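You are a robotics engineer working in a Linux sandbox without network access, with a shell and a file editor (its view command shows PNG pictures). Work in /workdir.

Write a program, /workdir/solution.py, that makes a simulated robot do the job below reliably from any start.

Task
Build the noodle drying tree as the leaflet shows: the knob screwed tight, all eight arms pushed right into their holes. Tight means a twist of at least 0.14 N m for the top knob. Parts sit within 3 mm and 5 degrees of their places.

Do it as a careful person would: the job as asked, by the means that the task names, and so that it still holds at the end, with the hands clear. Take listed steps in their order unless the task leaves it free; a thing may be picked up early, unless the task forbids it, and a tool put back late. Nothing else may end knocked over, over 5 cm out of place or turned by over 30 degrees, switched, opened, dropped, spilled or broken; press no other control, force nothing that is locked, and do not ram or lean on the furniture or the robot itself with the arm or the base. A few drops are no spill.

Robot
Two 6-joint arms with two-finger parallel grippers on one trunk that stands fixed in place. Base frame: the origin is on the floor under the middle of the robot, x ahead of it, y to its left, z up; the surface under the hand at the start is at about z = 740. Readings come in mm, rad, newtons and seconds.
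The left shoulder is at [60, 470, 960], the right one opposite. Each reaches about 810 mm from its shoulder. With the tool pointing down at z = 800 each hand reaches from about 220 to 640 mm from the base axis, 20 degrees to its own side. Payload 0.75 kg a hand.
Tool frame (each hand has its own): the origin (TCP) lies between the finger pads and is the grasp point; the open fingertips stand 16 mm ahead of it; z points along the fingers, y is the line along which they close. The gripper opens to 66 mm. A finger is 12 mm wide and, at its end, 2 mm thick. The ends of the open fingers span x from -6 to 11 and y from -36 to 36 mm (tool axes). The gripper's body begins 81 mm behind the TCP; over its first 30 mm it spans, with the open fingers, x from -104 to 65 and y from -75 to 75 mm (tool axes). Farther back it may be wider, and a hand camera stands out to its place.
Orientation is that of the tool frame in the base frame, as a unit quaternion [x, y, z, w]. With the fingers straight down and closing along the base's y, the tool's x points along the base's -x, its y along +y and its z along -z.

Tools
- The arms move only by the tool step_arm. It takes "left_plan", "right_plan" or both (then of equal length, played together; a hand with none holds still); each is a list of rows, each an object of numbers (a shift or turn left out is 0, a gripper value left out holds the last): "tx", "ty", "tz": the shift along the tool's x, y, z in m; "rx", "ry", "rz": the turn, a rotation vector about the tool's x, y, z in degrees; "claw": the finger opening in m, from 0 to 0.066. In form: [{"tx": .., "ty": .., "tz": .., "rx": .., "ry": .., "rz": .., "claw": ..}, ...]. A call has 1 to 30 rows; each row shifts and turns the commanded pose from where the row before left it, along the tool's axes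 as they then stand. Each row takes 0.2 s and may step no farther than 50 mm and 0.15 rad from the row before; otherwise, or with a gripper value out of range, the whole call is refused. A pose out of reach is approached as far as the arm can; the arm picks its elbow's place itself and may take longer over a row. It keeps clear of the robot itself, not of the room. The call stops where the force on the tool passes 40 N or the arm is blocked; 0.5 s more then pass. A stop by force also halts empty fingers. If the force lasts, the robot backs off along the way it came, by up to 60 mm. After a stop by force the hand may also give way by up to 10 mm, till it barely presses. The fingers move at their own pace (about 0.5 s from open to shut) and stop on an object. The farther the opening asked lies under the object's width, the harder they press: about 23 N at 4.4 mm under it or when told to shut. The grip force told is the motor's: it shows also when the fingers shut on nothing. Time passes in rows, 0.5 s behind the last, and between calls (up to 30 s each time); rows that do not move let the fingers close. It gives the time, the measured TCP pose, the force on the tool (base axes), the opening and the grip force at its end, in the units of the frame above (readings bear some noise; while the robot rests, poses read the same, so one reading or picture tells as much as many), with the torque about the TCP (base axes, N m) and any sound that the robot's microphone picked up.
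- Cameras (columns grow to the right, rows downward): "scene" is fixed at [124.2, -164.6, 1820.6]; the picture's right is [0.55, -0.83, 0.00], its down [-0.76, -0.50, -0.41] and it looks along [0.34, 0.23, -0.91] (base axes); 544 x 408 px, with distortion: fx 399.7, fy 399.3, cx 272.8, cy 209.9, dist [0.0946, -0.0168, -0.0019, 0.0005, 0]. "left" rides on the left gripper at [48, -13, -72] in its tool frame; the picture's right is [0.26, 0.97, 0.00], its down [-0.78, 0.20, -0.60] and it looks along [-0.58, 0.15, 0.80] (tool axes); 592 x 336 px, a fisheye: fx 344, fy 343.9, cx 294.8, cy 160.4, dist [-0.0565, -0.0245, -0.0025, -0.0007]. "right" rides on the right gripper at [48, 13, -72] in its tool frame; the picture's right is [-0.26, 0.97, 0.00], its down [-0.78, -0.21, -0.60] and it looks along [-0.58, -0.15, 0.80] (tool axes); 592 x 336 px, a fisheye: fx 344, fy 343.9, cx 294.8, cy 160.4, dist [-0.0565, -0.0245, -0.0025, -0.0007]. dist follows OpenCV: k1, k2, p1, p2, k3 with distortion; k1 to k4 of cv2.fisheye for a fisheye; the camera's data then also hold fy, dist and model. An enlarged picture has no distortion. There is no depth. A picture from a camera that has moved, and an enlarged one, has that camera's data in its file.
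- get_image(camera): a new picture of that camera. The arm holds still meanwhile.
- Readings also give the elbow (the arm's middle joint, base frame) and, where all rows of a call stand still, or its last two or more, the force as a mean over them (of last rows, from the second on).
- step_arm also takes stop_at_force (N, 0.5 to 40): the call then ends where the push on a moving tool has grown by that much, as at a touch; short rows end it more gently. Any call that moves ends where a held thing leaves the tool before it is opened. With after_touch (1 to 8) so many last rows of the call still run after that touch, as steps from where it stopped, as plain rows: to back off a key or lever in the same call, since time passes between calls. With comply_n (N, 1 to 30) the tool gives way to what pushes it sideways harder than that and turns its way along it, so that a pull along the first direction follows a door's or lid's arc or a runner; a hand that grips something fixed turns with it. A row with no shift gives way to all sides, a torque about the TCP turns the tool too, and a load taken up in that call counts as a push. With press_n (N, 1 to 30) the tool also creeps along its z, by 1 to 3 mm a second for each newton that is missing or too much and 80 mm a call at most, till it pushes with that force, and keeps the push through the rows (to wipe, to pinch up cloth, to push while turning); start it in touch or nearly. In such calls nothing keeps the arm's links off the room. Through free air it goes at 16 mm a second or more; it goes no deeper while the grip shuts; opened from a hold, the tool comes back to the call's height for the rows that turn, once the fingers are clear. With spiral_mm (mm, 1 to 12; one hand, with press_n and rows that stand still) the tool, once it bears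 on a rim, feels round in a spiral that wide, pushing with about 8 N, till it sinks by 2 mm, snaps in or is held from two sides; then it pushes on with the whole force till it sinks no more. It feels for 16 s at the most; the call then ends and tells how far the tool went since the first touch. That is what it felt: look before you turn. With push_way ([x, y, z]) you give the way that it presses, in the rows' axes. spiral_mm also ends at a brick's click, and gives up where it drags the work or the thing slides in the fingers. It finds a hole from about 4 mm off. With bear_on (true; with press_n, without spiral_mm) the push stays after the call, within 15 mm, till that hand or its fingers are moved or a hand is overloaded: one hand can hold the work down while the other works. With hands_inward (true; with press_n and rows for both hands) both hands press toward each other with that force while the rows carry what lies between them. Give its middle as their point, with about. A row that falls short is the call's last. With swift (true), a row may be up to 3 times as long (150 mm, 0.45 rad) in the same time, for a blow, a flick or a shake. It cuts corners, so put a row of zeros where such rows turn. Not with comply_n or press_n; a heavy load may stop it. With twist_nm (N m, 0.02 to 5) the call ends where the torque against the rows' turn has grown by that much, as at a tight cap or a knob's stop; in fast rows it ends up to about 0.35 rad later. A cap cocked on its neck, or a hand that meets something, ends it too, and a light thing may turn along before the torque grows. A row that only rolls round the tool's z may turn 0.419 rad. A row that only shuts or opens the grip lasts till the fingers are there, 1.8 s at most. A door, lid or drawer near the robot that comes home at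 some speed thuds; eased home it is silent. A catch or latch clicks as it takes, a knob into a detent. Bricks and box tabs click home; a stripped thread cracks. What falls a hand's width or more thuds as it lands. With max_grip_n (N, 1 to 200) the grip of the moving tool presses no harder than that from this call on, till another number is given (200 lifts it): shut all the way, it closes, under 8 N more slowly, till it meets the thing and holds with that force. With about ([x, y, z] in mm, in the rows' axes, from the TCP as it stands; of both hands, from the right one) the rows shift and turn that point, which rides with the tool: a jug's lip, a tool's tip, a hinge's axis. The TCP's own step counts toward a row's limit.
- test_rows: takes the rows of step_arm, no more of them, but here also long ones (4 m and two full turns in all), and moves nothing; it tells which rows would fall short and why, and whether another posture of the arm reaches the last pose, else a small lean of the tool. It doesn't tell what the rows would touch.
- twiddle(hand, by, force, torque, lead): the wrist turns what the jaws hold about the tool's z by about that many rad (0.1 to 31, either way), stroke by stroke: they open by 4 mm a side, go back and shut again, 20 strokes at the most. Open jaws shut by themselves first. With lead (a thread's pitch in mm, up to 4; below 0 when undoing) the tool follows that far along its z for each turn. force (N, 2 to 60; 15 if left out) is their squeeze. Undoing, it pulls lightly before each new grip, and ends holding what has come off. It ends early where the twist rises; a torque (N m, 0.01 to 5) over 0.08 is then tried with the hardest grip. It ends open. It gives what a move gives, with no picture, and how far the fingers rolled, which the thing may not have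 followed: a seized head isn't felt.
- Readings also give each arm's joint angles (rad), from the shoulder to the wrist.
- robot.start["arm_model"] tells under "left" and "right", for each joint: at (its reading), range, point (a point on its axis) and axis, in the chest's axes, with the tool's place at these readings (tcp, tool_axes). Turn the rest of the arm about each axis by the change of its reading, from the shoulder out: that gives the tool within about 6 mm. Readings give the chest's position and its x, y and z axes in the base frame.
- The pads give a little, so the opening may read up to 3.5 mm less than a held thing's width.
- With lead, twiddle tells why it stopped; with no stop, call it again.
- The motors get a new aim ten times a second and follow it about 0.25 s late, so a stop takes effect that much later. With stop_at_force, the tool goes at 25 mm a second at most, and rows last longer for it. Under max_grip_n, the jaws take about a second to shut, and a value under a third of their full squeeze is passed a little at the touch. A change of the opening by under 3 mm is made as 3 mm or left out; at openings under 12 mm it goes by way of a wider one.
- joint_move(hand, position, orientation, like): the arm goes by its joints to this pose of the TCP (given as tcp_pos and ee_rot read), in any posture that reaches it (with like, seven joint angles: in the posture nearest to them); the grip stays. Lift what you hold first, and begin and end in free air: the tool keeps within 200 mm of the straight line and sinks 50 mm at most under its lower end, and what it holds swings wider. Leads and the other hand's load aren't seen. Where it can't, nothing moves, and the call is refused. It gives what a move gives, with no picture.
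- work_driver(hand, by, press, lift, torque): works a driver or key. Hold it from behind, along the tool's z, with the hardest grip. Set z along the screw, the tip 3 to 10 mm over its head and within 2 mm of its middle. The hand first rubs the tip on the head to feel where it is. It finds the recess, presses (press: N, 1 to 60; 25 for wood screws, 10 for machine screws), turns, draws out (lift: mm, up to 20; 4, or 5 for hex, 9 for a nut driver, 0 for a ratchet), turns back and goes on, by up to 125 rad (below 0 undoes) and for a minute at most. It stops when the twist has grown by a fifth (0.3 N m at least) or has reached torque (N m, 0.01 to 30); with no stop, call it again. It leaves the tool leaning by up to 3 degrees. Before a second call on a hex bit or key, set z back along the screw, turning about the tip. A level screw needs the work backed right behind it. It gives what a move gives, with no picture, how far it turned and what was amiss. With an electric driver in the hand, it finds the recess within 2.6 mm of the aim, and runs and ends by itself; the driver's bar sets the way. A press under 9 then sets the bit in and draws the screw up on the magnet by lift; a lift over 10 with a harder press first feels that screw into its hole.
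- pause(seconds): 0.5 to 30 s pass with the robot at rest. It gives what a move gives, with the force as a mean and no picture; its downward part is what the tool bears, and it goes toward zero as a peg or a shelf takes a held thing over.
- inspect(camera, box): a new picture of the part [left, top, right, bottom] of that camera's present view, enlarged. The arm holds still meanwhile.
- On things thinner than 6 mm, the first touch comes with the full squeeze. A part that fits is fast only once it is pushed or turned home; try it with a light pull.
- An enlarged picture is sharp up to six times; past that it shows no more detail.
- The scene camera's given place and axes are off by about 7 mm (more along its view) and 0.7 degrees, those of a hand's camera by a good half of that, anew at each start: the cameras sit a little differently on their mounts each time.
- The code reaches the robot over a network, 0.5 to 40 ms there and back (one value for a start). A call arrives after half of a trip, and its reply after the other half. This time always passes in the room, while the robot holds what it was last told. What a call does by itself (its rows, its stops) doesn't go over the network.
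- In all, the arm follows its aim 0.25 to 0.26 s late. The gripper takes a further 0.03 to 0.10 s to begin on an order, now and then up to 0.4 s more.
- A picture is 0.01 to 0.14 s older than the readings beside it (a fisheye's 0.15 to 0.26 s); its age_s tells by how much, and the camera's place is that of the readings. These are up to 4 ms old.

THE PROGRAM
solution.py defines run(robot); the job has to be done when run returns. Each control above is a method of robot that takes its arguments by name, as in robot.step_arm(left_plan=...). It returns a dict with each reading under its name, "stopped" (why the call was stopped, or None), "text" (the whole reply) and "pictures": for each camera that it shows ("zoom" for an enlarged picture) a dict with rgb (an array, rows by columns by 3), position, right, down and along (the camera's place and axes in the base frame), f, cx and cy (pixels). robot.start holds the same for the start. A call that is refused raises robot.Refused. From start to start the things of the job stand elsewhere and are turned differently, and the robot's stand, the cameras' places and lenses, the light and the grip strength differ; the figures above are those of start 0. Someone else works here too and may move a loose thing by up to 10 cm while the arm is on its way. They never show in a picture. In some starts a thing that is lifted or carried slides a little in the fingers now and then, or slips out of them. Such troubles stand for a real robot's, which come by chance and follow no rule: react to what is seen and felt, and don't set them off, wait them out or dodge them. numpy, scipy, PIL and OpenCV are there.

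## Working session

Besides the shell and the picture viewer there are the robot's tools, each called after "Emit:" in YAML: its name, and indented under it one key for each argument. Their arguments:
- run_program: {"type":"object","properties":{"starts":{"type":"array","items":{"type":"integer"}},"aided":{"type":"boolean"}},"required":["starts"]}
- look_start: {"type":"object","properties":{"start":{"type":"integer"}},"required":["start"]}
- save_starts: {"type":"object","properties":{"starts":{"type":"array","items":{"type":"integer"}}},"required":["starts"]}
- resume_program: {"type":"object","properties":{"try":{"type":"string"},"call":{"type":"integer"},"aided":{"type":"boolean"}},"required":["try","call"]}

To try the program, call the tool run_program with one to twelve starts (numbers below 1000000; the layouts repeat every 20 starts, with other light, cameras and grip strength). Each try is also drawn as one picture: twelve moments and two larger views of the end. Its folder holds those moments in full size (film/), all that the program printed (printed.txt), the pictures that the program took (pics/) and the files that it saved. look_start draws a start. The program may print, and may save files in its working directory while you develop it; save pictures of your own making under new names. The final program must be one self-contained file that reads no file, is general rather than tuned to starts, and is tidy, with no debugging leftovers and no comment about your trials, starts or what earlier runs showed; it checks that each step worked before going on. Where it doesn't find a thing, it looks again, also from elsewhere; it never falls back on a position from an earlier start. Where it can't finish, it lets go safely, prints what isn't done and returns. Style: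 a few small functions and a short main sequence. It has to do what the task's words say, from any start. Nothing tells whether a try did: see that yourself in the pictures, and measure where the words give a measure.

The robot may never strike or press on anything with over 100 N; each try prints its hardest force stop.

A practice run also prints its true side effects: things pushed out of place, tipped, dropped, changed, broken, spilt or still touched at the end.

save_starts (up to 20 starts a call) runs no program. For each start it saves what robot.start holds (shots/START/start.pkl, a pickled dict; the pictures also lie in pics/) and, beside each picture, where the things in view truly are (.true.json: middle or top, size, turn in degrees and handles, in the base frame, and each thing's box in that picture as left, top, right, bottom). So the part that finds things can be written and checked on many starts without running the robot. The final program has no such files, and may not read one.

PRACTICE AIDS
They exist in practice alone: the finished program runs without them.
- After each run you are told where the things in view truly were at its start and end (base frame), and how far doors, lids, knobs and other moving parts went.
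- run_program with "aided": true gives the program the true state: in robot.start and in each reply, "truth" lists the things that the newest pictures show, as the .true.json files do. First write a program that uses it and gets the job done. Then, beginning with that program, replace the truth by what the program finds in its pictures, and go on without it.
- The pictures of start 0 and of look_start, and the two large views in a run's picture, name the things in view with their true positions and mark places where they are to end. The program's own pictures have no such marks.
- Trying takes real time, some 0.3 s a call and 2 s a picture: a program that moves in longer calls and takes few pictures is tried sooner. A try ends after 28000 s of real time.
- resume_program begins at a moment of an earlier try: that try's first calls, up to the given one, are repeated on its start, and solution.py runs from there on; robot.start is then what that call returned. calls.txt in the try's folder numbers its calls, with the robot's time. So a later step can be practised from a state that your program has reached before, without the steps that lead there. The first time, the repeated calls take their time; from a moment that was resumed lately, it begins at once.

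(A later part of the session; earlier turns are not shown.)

```bash
cd /workdir && cat dev/z1.py dev/hooks.py dev/guard.py dev/t2.py /tmp/x.py; cat dev/dry.py
```

```text
# ======== logging of a whole run
def _now(shop): return f'[{shop.robot.n} t{shop.left.readings["time_s"]:.0f} c{time.process_time():.0f}]'
def _truth(shop, kinds, near=None):
    out = ''
    for t in shop.robot.last_truth or []:
        k = NAMES.get(t['name'], t['name'])
        if k in kinds and (near is None or k != 'dowel' or norm(np.array(t['centre']) - near) < 30):
            out += f" | TRUE {k} {t['centre']} y{t['yaw']} t{t['tilt']} {t['foot_top_z']}"
    return out
def _wrap(name, before=None, after=None):
    f = globals()[name]
    def g(*a, **k):
        if before: before(*a, **k)
        r = f(*a, **k)
        if after: after(r, *a, **k)
        return r
    globals()[name] = g
_wrap('take', lambda shop, arm, part, grip, op: print(_now(shop), f'take {part.kind} {arm.side} lean {np.degrees(np.arccos(-grip[2,2])):.0f} h {grip[2,3]:.0f} open {op:.0f} at {part.at}'),
      lambda r, shop, arm, part, grip, op: print(f'     gap {arm.gap} miss {gs(gap_to(part.place, inv(grip)))}'))
_wrap('locate', None, lambda r, shop, part: print(_now(shop), 'locate', part.kind, ps(r.T) if r else None, _truth(shop, [part.kind], part.at)))
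_wrap('locate_base', None, lambda r, shop: print(_now(shop), 'base', ps(shop['base'].T), _truth(shop, ['base'])))
_wrap('work_spot', None, lambda r, shop: print('     spot', r[0], [t.kind for t in r[1]]))
_wrap('sweep', lambda shop, c: print(_now(shop), 'sweep', c))
_wrap('put_down', lambda shop, arm, part, seats: print(_now(shop), 'put down', part.kind))
_wrap('screw_down', None, lambda r, shop, arm, knob: print('     screwed', arm.reading('moment'), arm.T[:3, 3]))
def _radii(shop, T=None):
    T = T or shop.robot._r.get_image(camera='scene').get('truth', []); g = {t['name']: np.array(t['centre']) for t in T}; out = []
    for t in T:
        c = np.array(t['centre']); hub = 'dark hub' if c[2] < 915 else 'red hub'
        if t['name'] == 'dowel arm' and 860 < c[2] < 975 and hub in g:
            d = c - g[hub]; out.append((hub[0], round(bearing(d) / DEG), round(float(norm(d[:2])) - 82, 1)))
    return ' '.join(f'{h}{a}:{r}' for h, a, r in sorted(out))
def _true_dowel(shop, part, seat):
    T = shop.robot.last_truth or []; hub = [t for t in T if t['name'] == seat.anchor.kind]
    ds = [t for t in T if t['name'] == 'dowel arm' and norm(np.array(t['centre']) - part.at) < 25]
    if not hub or not ds: return ''
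    d = np.array(ds[0]['centre']) - hub[0]['centre']
    return f"TRUE h {norm(d[:2]) - 82:.1f} dz {d[2]} hub {hub[0]['centre']} y{hub[0]['yaw']} dowel y{ds[0]['yaw']} t{ds[0]['tilt']}"
def _tilt(shop): return f'tilt {np.degrees(shop["post"].axis[:2])}'
def _fresh(shop):
    if AIDED[0]: shop.robot.last_truth = shop.robot._r.get_image(camera='scene').get('truth', [])
_glide = Arm.glide
def glide(arm, T, step=12.0):
    _glide(arm, T, step)
    f = sys._getframe(1)
    if f.f_code.co_name == 'push':
        shop, v = SHOP[0], f.f_locals; seat, part = v['seat'], v['dowel']; give = gap_to(v['start'], v['holder'].T)[:3]; _fresh(shop)
        print(_now(shop), f'  pushed to {v["goal"]:.0f}: {seat.height(part) - v["lever"] * give @ seat.T[:3, 2]:.1f} read {seat.height(part):.1f} off {(inv(seat.T) @ part.T)[:2, 3]} give {give}',
              _true_dowel(shop, part, seat)[:20] + ' ALL ' + _radii(shop, shop.robot.last_truth) if AIDED[0] else '')
Arm.glide = glide
_wrap('wiggle', lambda arm, part, seat, h: print(f'     wiggle from {seat.height(part):.1f}'))
_wrap('push_home', lambda shop, part, seat: print(_now(shop), f'push home from {seat.height(part):.1f}'))
_wrap('come_up', lambda shop, arm, part, grip, op: traceback.extract_stack()[-3].name != 'take' and print(_now(shop), f'  come up {part.kind} {arm.side} lean {np.degrees(np.arccos(-grip[2,2])):.0f} h {grip[2,3]:.0f}'))
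_wrap('is_seated', None, lambda r, shop, part, seat: print(_now(shop), 'seated', part.kind, r, (inv(seat.T) @ part.T)[:3, 3],
      _true_dowel(shop, part, seat) + ' ALL ' + (_radii(shop) if AIDED[0] else '') if part.kind == 'dowel' else _truth(shop, [part.kind, 'post'], part.at)))
_measure = measure
def measure(shop, views, part, *a, **k):
    caller = traceback.extract_stack()[-2].name
    if caller == 'see_in_hub': dump((shop, views, part, shop.robot.last_truth), f'sea_{shop.robot.n}.pkl')
    return _measure(shop, views, part, *a, **k)
AIDED = [False]
_wrap('recover', lambda shop, *a: print('     at', '>'.join(f.name for f in traceback.extract_tb(sys.exc_info()[2])[1:] if f.name != 'g')))
import sys
_refine = Workshop.refine
def refine(shop, views, loose, shaky=(), reach=6.0):
    before = {t: t.T for t in loose}
    r = _refine(shop, views, loose, shaky, reach)
    caller = [f.name for f in traceback.extract_stack() if f.name not in ('g', 'refine', 'agreement')]
    if caller[-2:] == ['measure'] * 2: caller.pop()
    if caller[-1] == 'measure' or caller[-2] in ('take', 'locate', 'locate_base', 'regrip') or caller[-1] in ('steadying', 'push_home'):
        if caller[-1] in ('steadying', 'push_home'): caller.append('')
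        ts = list(loose); ts = [ts[0]] + ts[1:][-1:] if len(ts) < 3 or ts[-1].kind not in PLAY or isinstance(ts[-1].carrier, Arm) else [ts[0], ts[-1]]
        print('       fit', caller[-2], ' | '.join(f'{t.kind} {r[t]:.2f} d {gs(gap_to(before[t], t.T))}' for t in ts))
        dbg(shop, views, list(loose), '_' + caller[-2])
    return r
Workshop.refine = refine
_persist = persist
RESUME = None
def persist(shop, step, *seat, **k):
    shop.step_no = getattr(shop, 'step_no', 0) + 1
    if shop.step_no <= getattr(shop, 'skip', 0): return True
    def counted(shop, *seat):
        shop.sub_no = getattr(shop, 'sub_no', 0) + 1
        shop.step_no -= 1; shop.n_calls = shop.robot.n; dump(shop, f'cp_c{shop.robot.n}.pkl'); shop.step_no += 1
        return step(shop, *seat)
    r = _persist(shop, counted, *seat, **k)
    if step is survey: print('survey', [(t.kind, t.at.round().tolist()) for t in shop.things if t.kind != 'dowel'], 'edge', shop.table_edge)
    checkpoint(shop, shop.step_no)
    if shop.step_no >= STOP_AFTER: raise Hopeless('enough')
    return r
STOP_AFTER = 99
_Workshop_init = Workshop.__init__
def _init(self, robot):
    if RESUME:
        old = resume(robot, *RESUME); self.__dict__ = old.__dict__; self.skip, self.step_no = old.step_no, 0
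        for t in self.things: t.attempts = getattr(t, 'attempts', 0)
    else: _Workshop_init(self, Counted(robot))
    SHOP[:] = [self]; AIDED[0] = 'truth' in robot.start or bool(RESUME)
Workshop.__init__ = _init
_spot = spot
def spot(shop, views, kind, poses, least):
    if traceback.extract_stack()[-2].name == 'locate':
        poses = list(poses); dump((shop, views, kind, poses), f'loc_{shop.robot.n}.pkl')
    return _spot(shop, views, kind, poses, least)
_follow = Arm.follow
def follow(arm, path, learn=0.0):
    q0 = arm.q
    try: _follow(arm, path, learn)
    finally:
        names = [f.name for f in traceback.extract_stack() if f.name not in ('g', 'follow')]
        g = gap_to(arm.forward(path[-1]), arm.T)
        with open('leads.pkl', 'ab') as f: pickle.dump(dict(n=arm.robot.n, side=arm.side, names=names[-3:], q0=q0 - arm.offset, path=np.array(path) - arm.offset, command=arm.command, q=arm.q - arm.offset, learn=learn, load=SHOP[0].load(arm) is not None), f)
        with open('moves.txt', 'a') as f:
            print(arm.robot.n, arm.side[0], '>'.join(names[-3:]), f'len {norm(gap_to(arm.forward(q0), arm.forward(path[-1]))[:3]):.1f} miss {g[:3].round(1)} {norm(g[3:]) / DEG:.1f} dq {((arm.q - path[-1]) / DEG).round(2)} F {arm.reading("ft_force")} gap {arm.gap}', file=f)
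Arm.follow = follow
_set_gap = Arm.set_gap
def set_gap(arm, gap, **o):
    T = arm.T; _set_gap(arm, gap, **o)
    with open('moves.txt', 'a') as f: print(arm.robot.n, arm.side[0], f'set_gap {gap:.0f} -> {arm.gap} moved {gap_to(T, arm.T)[:3].round(1)} F {arm.reading("ft_force")}', file=f)
Arm.set_gap = set_gap
_roll = Arm.roll
def roll(arm, to, step=0.4, **o):
    T = arm.T; r = _roll(arm, to, step, **o)
    with open('moves.txt', 'a') as f: print(arm.robot.n, arm.side[0], f'roll {to:.2f} -> {arm.q[5]:.2f} {r} moved {gap_to(T, arm.T)[:3].round(1)} F {arm.reading("ft_force")} M {arm.reading("moment")}', file=f)
    return r
Arm.roll = roll
_look = Workshop.look
def look(shop, arm, points=None):
    v = _look(shop, arm, points); os.makedirs('views', exist_ok=True)
    dump(dict(side=arm.side, angles=v.angles, gap=v.gap, beside=v.beside, position=list(v.picture['position']), f=v.picture['f'],
              things=[(t.kind, t.T) for t in shop.things]), f'views/{shop.robot.n:04d}.pkl')
    return v
Workshop.look = look
import builtins
def print(*a, file=None, **k):
    if file: return builtins.print(*a, file=file, **k)
    with open('log.txt', 'a') as f: builtins.print(*a, file=f, **k)
    if str(a[0]).startswith('Stopped'): builtins.print(*a)

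# ======== development hooks (never part of the final program)
import pickle, time, os, traceback
np.set_printoptions(precision=2, suppress=True, linewidth=170)
NAMES = {'weighted tree base': 'base', 'square post': 'post', 'thick washer': 'washer', 'top knob': 'knob', 'dowel arm': 'dowel'}
class Counted:
    def __init__(self, robot, n=0):
        self._r, self.n, self.start, self.Refused, self.last_truth = robot, n, robot.start, robot.Refused, robot.start.get('truth')
    def __getattr__(self, name):
        f = getattr(self._r, name)
        def g(**kw):
            self.n += 1
            r = f(**kw)
            if r.get('truth'): self.last_truth = r['truth']
            return r
        return g
SHOP = []
View.__getstate__ = lambda v: {k: x for k, x in v.__dict__.items() if k not in ('lab', 'clear')}
class _P(pickle.Pickler):
    def persistent_id(self, o):
        if isinstance(o, Counted): return 'robot'
        if isinstance(o, type) and o.__name__ in globals() and globals()[o.__name__] is o and o.__name__ in ('Workshop','Arm','Thing','View','Lens','Shape','Solid','Job','Seat'): return 'cls:' + o.__name__
        for k, v in SHAPES.items():
            if o is v: return 'shape:' + k
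        if o is FOREARM_SHAPE: return 'g:FOREARM_SHAPE'
        for k in (1,-1):
            if o is FINGERS[k]: return 'e:FINGERS[%d]'%k
        for k in PALM:
            if o is PALM[k]: return 'e:PALM[%r]'%k
class _U(pickle.Unpickler):
    def persistent_load(self, pid):
        if pid == 'robot': return self.robot
        a, b = pid.split(':')
        return SHAPES[b] if a == 'shape' else eval(b) if a=='e' else globals()[b]
def dump(obj, name):
    with open(name, 'wb') as f: _P(f).dump(obj)
def load(name, robot=None):
    with open(name, 'rb') as f:
        u = _U(f); u.robot = robot; return u.load()
def checkpoint(shop, name):
    shop.n_calls = shop.robot.n
    dump(shop, f'cp_{name}.pkl'); print(f'CHECKPOINT {name} at call {shop.robot.n} t={shop.left.readings["time_s"]:.0f} cpu={time.process_time():.0f}')
def resume(robot, run, name):
    robot = Counted(robot); shop = load(f'/workdir/runs/{run}/cp_{name}.pkl', robot); robot.n = shop.n_calls; SHOP[:] = [shop]
    return shop
def true_things(truth):
    out = []
    for t in truth:
        n = NAMES.get(t['name'], t['name']); a = np.radians(t['yaw']); c = np.array(t['centre'], float)
        if n not in SHAPES: continue
        if n == 'dowel': c[2] = 762.5; out.append(Thing(n, pose(c, yawed(a) @ turn([0, np.pi / 2, 0]))))
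        elif n == 'post':
            out.append(Thing(n, pose(c, yawed(a + np.pi / 2) @ turn([0, np.pi / 2, 0]))))
            out.append(Thing('parts board', pose(c + yawed(a + np.pi / 2) @ [-3, -115, -21], yawed(a + np.pi / 2))))
        else:
            if n == 'washer': c[2] = t['foot_top_z'][0] + 4.5
            out.append(Thing(n, pose(c, yawed(a))))
    D = np.array([t.at for t in out if t.kind == 'dowel'])
    if len(D) > 1:
        d = D[D[:, 1].argmax()] - D[D[:, 1].argmin()]
        out.append(Thing('dowel board', pose([*D.mean(0)[:2], 744], yawed(bearing(d) - np.pi / 2))))
    return out
def show_truth(shop, *kinds, look=True):
    T = shop.robot.get_image(camera='scene').get('truth', []) if look else shop.robot.last_truth or []
    for t in T:
        if NAMES.get(t['name'], t['name']) in kinds: print('   TRUTH', t['name'], t['centre'], 'yaw', t['yaw'], 'tilt', t['tilt'], t['foot_top_z'])
def draw(view, things, scale=1, color=(0, 255, 0)):
    im = cv2.resize(view.picture['rgb'][:, :, ::-1].copy(), None, fx=scale, fy=scale, interpolation=cv2.INTER_CUBIC)
    items = [(t.shape, inv(view.T) @ t.T) if isinstance(t, Thing) else t for t in things]
    for s, M in items:
        for u in (view.outline(s, M, [i for i in items if i[0] is not s or i[1] is not M], 6.0 / scale)[1] + 0.5) * scale - 0.5:
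            cv2.circle(im, tuple((u * 16).round().astype(int)), 10, color, -1, cv2.LINE_AA, 4)
    return im
def dbg(shop, views, things, tag=''):
    os.makedirs('dbg', exist_ok=True)
    for k, v in enumerate(views): cv2.imwrite(f'dbg/{shop.robot.n:04d}_{k}{tag}.jpg', draw(v, things), [1, 90])
def ps(T): return f'{T[:3,3]} z{T[:3,2]} yaw {np.degrees(bearing(T[:3,0])):.1f}'
def gs(g): return f'{g[:3]} {np.degrees(g[3:])}'
_run = run
def run(robot):
    try: _run(robot)
    except Exception:
        if SHOP: checkpoint(SHOP[0], 'crash')
        raise

def frame_line(shop):
    T = shop.robot._r.get_image(camera='scene').get('truth', []); g = {t['name']: t for t in T}
    hub = g.get('red hub'); out = []
    if not hub: return 'no hub'
    for t in T:
        if t['name'] == 'dowel arm' and t['centre'][2] > 915:
            d = np.array(t['centre']) - hub['centre']
            out.append((round(bearing(d) / DEG), f"{round(bearing(d) / DEG):4d} h{norm(d[:2]) - 82:4.1f} z{t['centre'][2]:.0f} {t['foot_top_z'][0]:.0f}/{t['foot_top_z'][1]:.0f} t{t['tilt']}"))
    return ' | '.join(o for _, o in sorted(out)) + f" || hub {hub['centre']} {hub['foot_top_z'][0]:.0f}/{hub['foot_top_z'][1]:.0f} y{hub['yaw']:.0f} t{hub['tilt']}"
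def burst(shop, n, dt, tag=''):
    for k in range(n):
        print(f'  {tag:8s}', frame_line(shop)); time.sleep(dt)

def let_go(arm, part, **o):
    burst(SHOP[0], 1, 0.0, 'holding')
    if part.kind == 'knob': print('  holder', gap_to(arm.gripped, arm.T)[:3])
    else: arm.relax()
    arm.set_gap(RELEASE[part.kind], **o)
    burst(SHOP[0], 2, 0.04, 'open ' + part.kind[:3])
    arm.glide(pose(retreat(arm, part)) @ arm.T, 8)
    burst(SHOP[0], 1, 0.04, 'away')
_play2 = Arm.play
def play(arm, rows, **o):
    if o.get('bear_on'): arm.gripped = arm.T; burst(SHOP[0], 1, 0, 'gripped')
    _play2(arm, rows, **o)
    if o.get('bear_on'): print('  pressed', gap_to(arm.gripped, arm.T)[:3], arm.reading('ft_force'), arm.gap); burst(SHOP[0], 1, 0, 'pressed')
Arm.play = play
def build(shop):
    seats = dowel_seats(shop, 'red hub')
    shop.step_no = shop.skip
    for _ in range(3): mount(shop, seats[-1])
    for seat in seats + seats[:2]:
        dowel = next(t for t in shop.all('dowel') if seat.engages(t))
        is_seated(shop, dowel, seat)
        try: push_home(shop, dowel, seat)
        except Trouble as t: print('trouble', t)
    raise Hopeless('enough')
    yield
_build = build
def run(robot):
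    try: list(_build(Workshop(robot)))
    except (Trouble, Hopeless) as t: print('Stopped', t)
# kinematic dry run of the build on the surveyed layouts
import os; os.environ['OPENBLAS_NUM_THREADS']='1'
exec(open('/workdir/dev/r1.py').read())
LOG=[]; V=int(os.environ.get('V',0))
def log(s):
    LOG.append(s)
    if V: sys.stdout.write(s+'\n')
Arm.q=property(lambda a:a._q); Arm.gap=property(lambda a:a._gap)
def _follow(a,path,learn=1.0):
    shop=SHOP[0]; shop.moves+=1; shop.rows+=len(path)
    if len(path)>0 and shop.check:
        room=Room(shop,a,[t for t in shop.things if level_span(t.at,a.forward(path[-1])[:3,3])<80 and abs(t.at[2]-a.forward(path[-1])[2,3])<80 and t.kind in KIT or level_span(t.at,a.T[:3,3])<80 and abs(t.at[2]-a.T[2,3])<80 and t.kind in KIT])
        c=min(room.clearance(q,a.gap) for q in list(path[::3])+[path[-1]])
        if c<0.5: log(f'!clear {a.side} {c:.1f} in {[f.name for f in traceback.extract_stack()[-5:-1]]}')
    a._q=path[-1]
Arm.follow=_follow
def _swing(a,q): a._q=q; SHOP[0].swings+=1
Arm.swing=_swing; Arm.relax=lambda a:None
def _roll(a,to,step=0.4,**o):
    a._q=np.r_[a._q[:5],to]; a.command=a._q
    if o: SHOP[0].strokes+=1; return SHOP[0].strokes>6
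Arm.roll=_roll
def _gap(a,g,**o):
    if g==0:
        t=min((t for t in SHOP[0].things if t.kind in KIT),key=lambda t:t.shape.distance(apply(inv(t.T),[a.T[:3,3]+5*a.T[:3,2]])))
        g=WIDTHS[t.kind]-1.5
    a._gap=min(g,66)
Arm.set_gap=_gap; Arm.play=lambda a,rows,**o:None
Arm.reading=lambda a,n:np.array([0,0,0.3])
class FV: model=None
def tighten(arm,knob): return True
def likeliest(shop,views,part,poses,play,reach=6): part.T=poses[1 if part.kind=='dowel' else -1 if part.kind=='knob' and not part.carrier.kind=='x' and SHOP[0].strokes==0 else 0]; return 1
def _look(shop,arm,points=None):
    v=FV(); v.arm=arm; v.T=v.told=arm.T@arm.camera; shop.looks+=1
    if points is not None: Lens(arm.picture).window(apply(inv(v.T),points))
    return v
Workshop.look=_look
Workshop.refine=lambda shop,views,loose,shaky=(),reach=6.0:{t:1.0 for t in loose}
def spot(shop,views,kind,poses,least):
    t=Thing(kind,poses[0]); shop.things.append(t); return t
def guesses(*a): return []
def survey(shop): return True
_take,_put,_hand,_ws=take,put_down,hand_over,work_spot
def take(shop,arm,part,grip,opening):
    log(f'take {part.kind} {arm.side} lean {np.degrees(np.arccos(-grip[2,2])):.0f} h {grip[2,3]:.0f} open {opening} cpu {time.process_time():.0f}'); shop.takes.append(arm.side[0]+part.kind[:2]); return _take(shop,arm,part,grip,opening)
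def work_spot(shop):
    r=_ws(shop); s=r[0]+shop['base'].at; log(f'spot {shop["base"].at} -> {s} L {level_span(s,shop.left.shoulder):.0f} R {level_span(s,shop.right.shoulder):.0f} {[t.kind for t in r[1]]}'); return r
_cu=come_up
def come_up(shop,arm,part,grip,opening):
    if traceback.extract_stack()[-2].name=='steadying':
        T=part.T@grip; shop.takes.append(f'({np.degrees(np.arccos(-T[2,2])):.0f}/{np.degrees(wrap(bearing(T[:3,2])-bearing(T[:3,3]-arm.shoulder))):.0f})')
    return _cu(shop,arm,part,grip,opening)
_rec=recover
def recover(shop,*a):
    tb=traceback.extract_tb(sys.exc_info()[2]); log('!  at '+'>'.join(f.name for f in tb[1:]))
    if os.environ.get('STOP'): raise Hopeless('stop')
    _rec(shop,*a)
_see=see_in_hub
def see_in_hub(shop,arm,dowel,seat):
    _see(shop,arm,dowel,seat); dowel.seen=getattr(dowel,'seen',0)+1
    if dowel.seen==2 and os.environ.get('REPAIR'): dowel.T=backed(dowel.T,-4)
def one(n):
    global print
    LOG.clear(); t0=time.process_time()
    shop=load(f'/tmp/sur{n}.pkl')[0]; SHOP[:]=[shop]
    shop.moves=shop.rows=shop.looks=shop.swings=shop.strokes=0; shop.check=True; shop.takes=[]
    for a in shop.left,shop.right: a._q=a.rest.copy(); a._gap=66.
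    for t in shop.things: t.entered=False; t.attempts=0
    D=np.mean([t.at for t in shop.all('dowel')],0)-shop['base'].at; th=load(f'/tmp/sur{n}.pkl')[5]; D-=np.mean([t.at for t in th if t.kind=='dowel'],0)-[t.at for t in th if t.kind=='base'][0]
    if norm(D)>8: LOG.append(f'!dowels off {D}')
    if n==17: shop['washer'].T=lifted(shop['washer'].T,7.7)
    if os.environ.get('PRE'): exec(os.environ['PRE'])
    _print=print; print=lambda *a,**k: (LOG.append('!'+str(a[0])), V and _print(*a,**k))
    try:
        for step in build(shop): log('done '+step)
        clear_hands(shop)
    except Exception as e:
        LOG.append('!!'+(repr(e) if isinstance(e,Hopeless) else traceback.format_exc()))
    print=_print
    dump(shop,f'/tmp/dry{n}.pkl')
    import collections
    bad=collections.Counter(l for l in LOG if l[0]=='!')
    return f'{n}: cpu {time.process_time()-t0:.0f} moves {shop.moves} looks {shop.looks} swings {shop.swings} {" ".join(shop.takes)} last: {[l for l in LOG if l[:4]=="done"][-1:]}\n   '+[l for l in LOG+['spot'] if l[:4]=='spot'][0]+''.join(f'\n   {c}x {l}' for l,c in bad.items())
if __name__=='__main__': pmap(one,[int(a) for a in sys.argv[1:]] or range(20))
```

```bash
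cd /workdir && for r in 057 060 061; do echo "=== $r"; cut -c1-230 runs/${r}_start28/log.txt | head -70; done
```

```text
=== 057
       fit locate dowel 0.86 d [-0.42  0.02  0.04] [-0.   -0.01  0.39]
[1339 t2419 c1] locate dowel [ 514.81 -476.68  761.28] z[ 0.99 -0.11  0.  ] yaw 83.9  | TRUE dowel [506.0, -475.0, 762.0] y-6.0 t0 [758.0, 767.0]
[1339 t2419 c2] take dowel right lean 75 h 17 open 25 at [ 514.81 -476.68  761.28]
       fit take dowel 0.75 d [ 2.45 -0.76  0.36] [-0.01 -0.11  0.05]
     gap 7.8 miss [-1.29  0.   -0.92] [ 0.01 -0.89 -0.09]
       fit sight base 0.79 d [0.55 0.5  0.12] [-0.   -0.   -0.18] | dowel 0.83 d [-1.77 -1.14 -0.52] [-1.39  1.48  0.42]
[1367 t2466 c4]   press left lean 45 aside -15 strain 0.42
     pressed: before [-0.7  -0.29  2.44] after [ 0.48 -1.72  0.92] F [  8.5 -13.2   9.6]
[1383 t2496 c4]   pushed to 6: 7.3 off [-0.26  0.17] TRUE h 7.2 dz 0.0 hub [369.0, -76.0, 948.0] y88.0 dowel y43.0 t15 ALL d-89:0.0 d-3:0.2 d88:-0.9 d178:0.1 r-138:7.2 r-47:0.8 r43:0.1 r133:0.1
[1384 t2499 c4]   pushed to -4: -4.6 off [-0.76 -0.41] TRUE h -1.3 dz 0.0 hub [372.0, -73.0, 948.0] y87.0 dowel y42.0 t15 ALL d-90:0.0 d-3:0.2 d89:0.0 d177:0.1 r-138:-1.3 r-48:0.9 r42:0.1 r132:0.1
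  let go   -138 h-1.3 z945 936/954 t16 |  -47 h 0.8 z945 935/954 t18 |   43 h 0.1 z945 936/954 t108 |  133 h 0.8 z945 935/955 t36 || hub [369.0, -76.0, 948.0] 936/960 y87 t0
  let go   -138 h-1.3 z945 936/954 t16 |  -47 h 0.8 z945 935/954 t18 |   43 h 0.1 z945 936/954 t108 |  133 h 0.8 z945 935/955 t36 || hub [369.0, -76.0, 948.0] 936/960 y87 t0
  released [ 0.04 -0.08  0.21] [-1.9  3.7 -2.8]
  released -137 h-0.6 z945 936/954 t16 |  -48 h 0.9 z945 935/954 t18 |   43 h-0.6 z945 936/954 t108 |  133 h 0.1 z945 935/955 t36 || hub [369.0, -75.0, 948.0] 936/960 y87 t0
  released -137 h-0.6 z945 936/954 t16 |  -48 h 0.9 z945 935/954 t18 |   43 h-0.6 z945 936/954 t108 |  133 h 0.1 z945 935/955 t36 || hub [369.0, -75.0, 948.0] 936/960 y87 t0
  lifted [-0.92 -1.22 22.14]
  lifted   -137 h-0.6 z945 936/954 t16 |  -48 h 0.9 z945 935/954 t18 |   43 h-0.6 z945 936/954 t108 |  133 h 0.1 z945 935/955 t36 || hub [369.0, -75.0, 948.0] 936/960 y87 t0
  lifted   -137 h-0.6 z945 936/954 t16 |  -48 h 0.9 z945 935/954 t18 |   43 h-0.6 z945 936/954 t108 |  133 h 0.1 z945 935/955 t36 || hub [369.0, -75.0, 948.0] 936/960 y87 t0
  lifted   -137 h-0.6 z945 936/954 t16 |  -48 h 0.9 z945 935/954 t18 |   43 h-0.6 z945 936/954 t108 |  133 h 0.1 z945 935/955 t36 || hub [369.0, -75.0, 948.0] 936/960 y87 t0
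       fit see_in_hub base 0.73 d [0.24 1.27 0.09] [-0.    0.    0.12] | dowel 0.79 d [0.03 1.48 0.89] [-0.15  0.21  0.05]
[1401 t2528 c6] seated dowel True [3.08 0.07 0.57] TRUE h -0.6 dz -3.0 hub [369.0, -75.0, 948.0] y87.0 dowel y43.0 t16 ALL d-89:0.0 d-3:0.2 d88:-0.9 d178:0.1 r-137:-0.6 r-48:0.9 r43:-0.6 r133:0.1
CHECKPOINT 17 at call 1401 t=2528 cpu=6
       fit see_in_hub base 0.74 d [-0.11  0.38  0.14] [ 0.   -0.    0.01] | dowel 0.79 d [0.09 0.2  0.92] [-0.12  0.2   0.38]
[1409 t2539 c7] seated dowel True [3.15 0.22 0.54] TRUE h -0.6 dz -3.0 hub [369.0, -75.0, 948.0] y87.0 dowel y43.0 t16 ALL d-89:0.0 d-3:0.2 d88:-0.9 d178:0.1 r-137:-0.6 r-48:0.9 r43:-0.6 r133:0.1
CHECKPOINT 18 at call 1409 t=2539 cpu=8
       fit see_in_hub base 0.86 d [-0.07 -1.11  0.16] [-0.   -0.    0.14] | dowel 0.86 d [-0.84 -1.17  1.14] [0.23 0.44 0.99]
[1417 t2551 c9] seated dowel True [2.91 0.91 0.96] TRUE h 0.1 dz -3.0 hub [369.0, -75.0, 948.0] y87.0 dowel y133.0 t36 ALL d-89:0.0 d-3:0.2 d88:-0.9 d178:0.1 r-137:-0.6 r-48:0.9 r43:-0.6 r133:0.1
CHECKPOINT 19 at call 1417 t=2551 cpu=9
       fit see_in_hub base 0.65 d [0.16 0.41 0.19] [ 0.    0.   -0.23] | dowel 0.83 d [-0.28  0.03  0.95] [-0.18 -0.23 -0.5 ]
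[1425 t2564 c11] seated dowel True [ 3.11 -0.75  1.65] TRUE h 0.9 dz -3.0 hub [369.0, -75.0, 948.0] y87.0 dowel y-48.0 t18 ALL d-89:0.0 d-3:0.2 d88:-0.9 d178:0.1 r-137:-0.6 r-48:0.9 r43:-0.6 r133:0.1
CHECKPOINT 20 at call 1425 t=2564 cpu=11
       fit see_in_hub base 0.78 d [-0.51 -0.76  0.11] [-0.   0.   0.1] | dowel 0.80 d [-0.74  0.45  1.34] [ 0.44 -0.65  0.63]
[1433 t2577 c12] seated dowel True [2.47 0.81 0.47] TRUE h -0.6 dz -3.0 hub [369.0, -75.0, 948.0] y87.0 dowel y-137.0 t108 ALL d-89:0.0 d-3:0.2 d88:-0.9 d178:0.1 r-137:-0.6 r-48:0.9 r43:-0.6 r133:0.1
CHECKPOINT 21 at call 1433 t=2577 cpu=12
       fit see_in_hub base 0.70 d [0.38 0.19 0.1 ] [ 0.    0.   -0.05] | dowel 0.80 d [0.26 1.25 0.85] [-0.08  0.47 -0.65]
[1441 t2589 c14] seated dowel True [ 3.24 -1.15  0.91] TRUE h 0.1 dz -3.0 hub [369.0, -75.0, 884.0] y89.0 dowel y-3.0 t36 ALL d-89:0.0 d-3:0.2 d88:-0.9 d178:0.1 r-137:-0.6 r-48:0.9 r43:-0.6 r133:0.1
CHECKPOINT 22 at call 1441 t=2589 cpu=14
       fit see_in_hub base 0.75 d [-0.5  -0.43  0.32] [ 0.    0.   -0.14] | dowel 0.89 d [ 3.11 -0.48  0.15] [0.09 0.05 2.84]
[1449 t2601 c15] seated dowel True [3.91 2.77 0.57] TRUE h 0.0 dz -3.0 hub [369.0, -75.0, 884.0] y89.0 dowel y91.0 t36 ALL d-89:0.0 d-3:0.2 d88:-0.9 d178:0.1 r-137:-0.6 r-48:0.9 r43:-0.6 r133:0.1
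CHECKPOINT 23 at call 1449 t=2601 cpu=15
       fit see_in_hub base 0.83 d [-0.17  1.75  0.19] [ 0. -0.  0.] | dowel 0.79 d [0.91 2.19 0.17] [-0.01  0.09 -0.82]
[1461 t2625 c17] seated dowel True [ 3.44 -1.02  0.65] TRUE h -0.9 dz -3.0 hub [369.0, -75.0, 884.0] y89.0 dowel y88.0 t54 ALL d-89:0.0 d-3:0.2 d88:-0.9 d178:0.1 r-137:-0.6 r-48:0.9 r43:-0.6 r133:0.1
CHECKPOINT 24 at call 1461 t=2625 cpu=17
       fit see_in_hub base 0.71 d [-0.07 -1.24  0.21] [0.   0.   0.05] | dowel 0.76 d [ 0.16 -4.1   0.84] [-0.15 -0.35 -2.62]
[1472 t2649 c18] seated dowel True [ 3.31 -2.77  1.01] TRUE h 0.2 dz -3.0 hub [369.0, -75.0, 884.0] y89.0 dowel y-4.0 t36 ALL d-89:0.0 d-3:0.2 d88:-0.9 d178:0.1 r-137:-0.6 r-48:0.9 r43:-0.6 r133:0.1
CHECKPOINT 25 at call 1472 t=2649 cpu=18
=== 060
       fit locate dowel 0.87 d [-0.46  0.04  0.06] [-0.01 -0.05  0.39]
[1339 t2419 c1] locate dowel [ 514.77 -476.66  761.3 ] z[ 0.99 -0.11  0.  ] yaw 83.9  | TRUE dowel [506.0, -475.0, 762.0] y-6.0 t0 [758.0, 767.0]
[1339 t2419 c1] take dowel right lean 75 h 17 open 25 at [ 514.77 -476.66  761.3 ]
       fit take dowel 0.74 d [ 2.68 -0.84  0.38] [-0.01 -0.12  0.04]
     gap 7.8 miss [-0.66  0.   -1.12] [-0.29 -0.41 -0.07]
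       fit sight base 0.78 d [0.39 0.82 0.35] [-0.    0.   -0.06] | dowel 0.86 d [-1.76 -0.77  1.74] [ 0.09 -0.11  0.22]
[1370 t2471 c4]   come up knob left lean 48 h 11
       fit steadying post 0.00 d [-0.93  1.49 -0.31] [ 0. -0.  0.] | knob 0.27 d [-0.93  1.49 -0.31] [0. 0. 0.]
[1391 t2504 c4]   pushed to 9: 8.9 read 9.1 off [-1.09  0.1 ] give [-0.51  0.19  0.09] TRUE h 10.0 dz 1.0 h ALL d-90:0.0 d-3:0.2 d178:0.1 r-138:10.0 r-48:1.5 r43:-1.3 r134:0.8
[1392 t2507 c4]   pushed to -3: -1.6 read -2.2 off [-0.78  0.73] give [ 0.39  0.6  -0.11] TRUE h -0.6 dz 0.0 h ALL d-90:0.0 d-3:0.2 d177:0.1 r-137:-0.6 r-46:0.8 r44:0.0 r134:0.8
  holding  -137 h-0.6 z948 944/953 t1 |  -46 h 0.8 z944 935/954 t18 |   44 h 0.0 z944 935/954 t108 |  134 h 0.8 z945 935/954 t36 || hub [371.0, -75.0, 948.0] 935/960 y89 t0
  open dow -137 h 0.1 z945 938/953 t3 |  -46 h 2.2 z944 934/954 t18 |   44 h 0.0 z945 935/954 t108 |  134 h 0.8 z945 935/955 t36 || hub [370.0, -75.0, 948.0] 936/960 y89 t0
  open dow -137 h 0.1 z945 938/953 t3 |  -46 h 2.2 z944 934/954 t18 |   44 h 0.0 z945 935/954 t108 |  134 h 0.8 z945 935/955 t36 || hub [370.0, -75.0, 948.0] 936/960 y89 t0
  open dow -137 h 0.1 z945 938/953 t3 |  -46 h 2.2 z944 934/954 t18 |   44 h 0.0 z945 935/954 t108 |  134 h 0.8 z945 935/955 t36 || hub [370.0, -75.0, 948.0] 936/960 y89 t0
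  away     -136 h 2.2 z946 938/953 t2 |  -47 h 3.6 z945 936/954 t18 |   44 h-1.4 z945 937/954 t108 |  135 h 2.1 z945 936/955 t36 || hub [370.0, -75.0, 948.0] 936/960 y89 t0
  away     -136 h 2.2 z946 938/953 t2 |  -47 h 3.6 z945 936/954 t18 |   44 h-1.4 z945 937/954 t108 |  135 h 2.1 z945 936/955 t36 || hub [370.0, -75.0, 948.0] 936/960 y89 t0
  holding  -136 h 2.2 z945 936/953 t3 |  -46 h 3.6 z944 933/954 t18 |   44 h 0.0 z945 936/954 t108 |  135 h 2.9 z945 934/955 t36 || hub [370.0, -76.0, 948.0] 936/960 y89 t0
  open kno -138 h 4.4 z944 936/953 t4 |  -48 h 5.8 z947 939/954 t20 |   44 h 0.0 z947 939/954 t109 |  136 h 5.7 z944 934/955 t37 || hub [369.0, -76.0, 948.0] 936/960 y89 t0
  open kno -138 h 4.4 z944 935/953 t4 |  -48 h 5.8 z942 931/954 t19 |   44 h 0.0 z946 937/954 t110 |  136 h 5.7 z944 933/955 t36 || hub [369.0, -76.0, 948.0] 936/960 y89 t0
  open kno -137 h 5.0 z944 934/953 t4 |  -47 h 6.5 z943 932/954 t19 |   44 h 0.0 z946 937/954 t109 |  136 h 5.7 z943 932/954 t36 || hub [369.0, -76.0, 948.0] 936/960 y89 t0
  away       45 h-0.7 z945 936/954 t108 || hub [369.0, -76.0, 948.0] 936/960 y89 t0
  away       45 h-0.7 z945 936/954 t108 || hub [369.0, -76.0, 948.0] 936/960 y89 t0
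       fit see_in_hub base 0.65 d [0.18 1.2  0.1 ] [0.   0.   0.08] | dowel 0.14 d [ 1.48  0.21 -0.02] [ 0.13 -0.1   1.26]
       fit see_in_hub base 0.67 d [0.29 2.08 0.31] [ 0.   -0.    0.16] | dowel 0.17 d [ 2.78 -0.16  6.59] [-3.35  3.68  2.14]
Trying again: the dowel or the tree is not seen where it should be.
     at counted>mount>is_seated>see_in_hub>measure>measure
       fit locate_base base 0.66 d [0.13 0.59 0.37] [-0.05 -0.53 -0.18]
[1416 t2546 c6] base [376.55 -74.91 756.37] z[-0.  0.  1.] yaw 88.4  | TRUE base [369.0, -76.0, 756.0] y-1.0 t0 [740.0, 772.0]
[1416 t2546 c6] sweep [ 316.03 -130.82  740.  ]
[1453 t2604 c10] locate dowel None 
[1466 t2633 c14] locate dowel [ 572.83 -217.59  745.47] z[-0.99  0.1   0.  ] yaw 84.1 
Trying again: no hand can take the dowel.
     at counted>mount>fetch>pick>choose_hand
       fit locate_base base 0.62 d [ 0.64  1.69 -0.66] [-0.31 -0.11  0.17]
[1471 t2656 c23] base [376.54 -75.39 756.91] z[-0.  0.  1.] yaw 88.5  | TRUE base [369.0, -76.0, 756.0] y-1.0 t0 [740.0, 772.0]
       fit locate dowel 0.58 d [-0.54  0.32 -0.17] [ 0.02  0.25 -0.12]
[1475 t2662 c23] locate dowel [ 572.29 -217.26  745.3 ] z[-0.99  0.11  0.  ] yaw 83.9 
Trying again: no hand can take the dowel.
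     at counted>mount>fetch>pick>choose_hand
       fit locate_base base 0.66 d [-0.11  0.11 -0.33] [-0.21 -0.33 -0.04]
[1479 t2677 c32] base [376.44 -75.29 756.58] z[-0.  0.  1.] yaw 88.4  | TRUE base [369.0, -76.0, 756.0] y-1.0 t0 [740.0, 772.0]
       fit locate dowel 0.16 d [-0.43 -0.76 -0.05] [ 0.01  0.07 -3.46]
       fit locate dowel 0.73 d [-0.29  0.59 -0.  ] [0.   0.02 0.01]
[1487 t2689 c33] locate dowel [ 572.   -216.67  745.3 ] z[-0.99  0.11  0.  ] yaw 84.0 
Trying again: no hand can take the dowel.
     at counted>mount>fetch>pick>choose_hand
       fit locate_base base 0.67 d [0.04 0.04 0.06] [-0.11 -0.5  -0.02]
[1491 t2705 c42] base [376.48 -75.25 756.64] z[-0.  0.  1.] yaw 88.4  | TRUE base [369.0, -76.0, 756.0] y-1.0 t0 [740.0, 772.0]
       fit locate dowel 0.25 d [-0.09 -0.29 -0.04] [ 0.01  0.05 -0.36]
       fit locate dowel 0.82 d [-0.26 -0.44  0.07] [-0.   -0.    0.02]
[1499 t2717 c42] locate dowel [ 571.74 -217.12  745.36] z[-0.99  0.1  -0.  ] yaw 84.0 
Trying again: no hand can take the dowel.
     at counted>mount>fetch>pick>choose_hand
       fit locate_base base 0.67 d [-0.02 -0.07 -0.  ] [-0.14 -0.5   0.02]
[1503 t2733 c51] base [376.46 -75.32 756.64] z[-0.  0.  1.] yaw 88.4  | TRUE base [369.0, -76.0, 756.0] y-1.0 t0 [740.0, 772.0]
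       fit locate dowel 0.26 d [-0.35  0.1   0.03] [-0.   -0.04 -0.85]
       fit locate dowel 0.74 d [ 0.17 -0.19 -0.03] [0.01 0.12 0.27]
[1511 t2745 c51] locate dowel [ 571.91 -217.3   745.34] z[-0.99  0.1   0.  ] yaw 84.2 
Trying again: no hand can take the dowel.
     at counted>mount>fetch>pick>choose_hand
       fit locate_base base 0.64 d [0.03 0.41 0.02] [-0.17 -0.34  0.03]
[1515 t2761 c60] base [376.49 -74.91 756.66] z[-0.  0.  1.] yaw 88.5  | TRUE base [369.0, -76.0, 756.0] y-1.0 t0 [740.0, 772.0]
       fit locate dowel 0.23 d [-0.67 -0.18 -0.01] [-0.   -0.   -0.44]
       fit locate dowel 0.70 d [-0.4   0.34  0.02] [ 0.    0.01 -0.26]
[1523 t2774 c61] locate dowel [ 571.52 -216.97  745.36] z[-0.99  0.1   0.  ] yaw 84.0 
Trying again: no hand can take the dowel.
     at counted>mount>fetch>pick>choose_hand
       fit locate_base base 0.65 d [ 0.25 -0.2  -0.13] [-0.18 -0.46 -0.04]
[1527 t2790 c70] base [376.73 -75.11 756.52] z[-0.  0.  1.] yaw 88.4  | TRUE base [369.0, -76.0, 756.0] y-1.0 t0 [740.0, 772.0]
       fit locate dowel 0.20 d [ 0.27 -0.56 -0.08] [0.01 0.11 0.79]
=== 061
       fit locate dowel 0.87 d [-0.52  0.02  0.06] [-0.01 -0.05  0.39]
[1339 t2419 c1] locate dowel [ 514.71 -476.68  761.3 ] z[ 0.99 -0.11  0.  ] yaw 83.9  | TRUE dowel [506.0, -475.0, 762.0] y-6.0 t0 [758.0, 767.0]
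[1339 t2419 c1] take dowel right lean 75 h 17 open 25 at [ 514.71 -476.68  761.3 ]
       fit take dowel 0.74 d [ 2.75 -0.79  0.38] [-0.01 -0.13  0.04]
     gap 7.8 miss [-0.19  0.   -0.61] [-0.16 -0.18  0.02]
       fit sight base 0.77 d [0.39 0.75 0.38] [-0.   0.  -0.2] | dowel 0.87 d [-2.01 -1.55  1.26] [-0.12  0.13  0.28]
[1367 t2466 c4]   come up knob left lean 48 h 11
       fit steadying post 0.00 d [-0.98  1.57 -0.23] [ 0. -0.  0.] | knob 0.28 d [-0.98  1.57 -0.23] [-0. -0.  0.]
  gripped  -138 h38.3 z951 946/955 t1 |  -47 h 0.8 z946 939/954 t18 |   43 h 0.1 z945 936/954 t108 |  133 h 0.8 z945 936/955 t36 || hub [370.0, -76.0, 948.0] 936/960 y88 t0
  pressed [ 0.3  -2.08 -0.78] [ 12.7 -13.9  10.7] 28.6
  pressed  -139 h37.8 z951 946/955 t1 |  -47 h 0.8 z944 933/954 t17 |   44 h-0.7 z945 936/954 t107 |  133 h 1.5 z946 937/955 t36 || hub [371.0, -78.0, 948.0] 936/961 y88 t1
[1387 t2500 c4]   pushed to 9: 16.3 read 10.6 off [ 0.77 -1.31] give [ 5.29  4.2  -5.4 ] TRUE h 18.0 dz 0.0 h ALL d-89:-1.0 d-3:0.2 d88:0.1 d177:-0.9 r-139:18.0 r-47:2.2 r44:-1.4 r135:0.7
[1388 t2502 c4]   pushed to 4: 16.3 read 7.5 off [ 2.22 -0.54] give [ 8.44  6.16 -5.71] TRUE h 17.4 dz -1.0  ALL d-90:0.0 d-3:0.2 d88:-0.9 d178:0.1 r-140:17.4 r-47:0.8 r45:-0.7 r135:2.1
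  holding  -138 h36.3 z948 938/958 t4 |  -46 h 0.8 z945 937/954 t18 |   44 h 0.0 z945 937/954 t108 |  134 h 1.5 z946 937/955 t36 || hub [371.0, -75.0, 948.0] 936/960 y89 t0
  holder [ 0.15 -0.62 -7.3 ]
  open kno -138 h35.5 z948 938/958 t4 |  -46 h 1.5 z944 935/954 t18 |   44 h 0.0 z945 936/954 t108 |  134 h 1.5 z945 935/955 t36 || hub [370.0, -75.0, 948.0] 936/960 y89 t0
  open kno -138 h35.5 z948 938/958 t4 |  -46 h 1.5 z944 935/954 t18 |   44 h 0.0 z945 936/954 t108 |  134 h 1.5 z945 935/955 t36 || hub [370.0, -75.0, 948.0] 936/960 y89 t0
  away     -138 h35.5 z948 938/958 t4 |  -46 h 1.5 z944 935/954 t18 |   44 h 0.0 z945 936/954 t108 |  134 h 1.5 z945 935/955 t36 || hub [370.0, -75.0, 948.0] 936/960 y89 t0
Stopped the dowel did not go in
```

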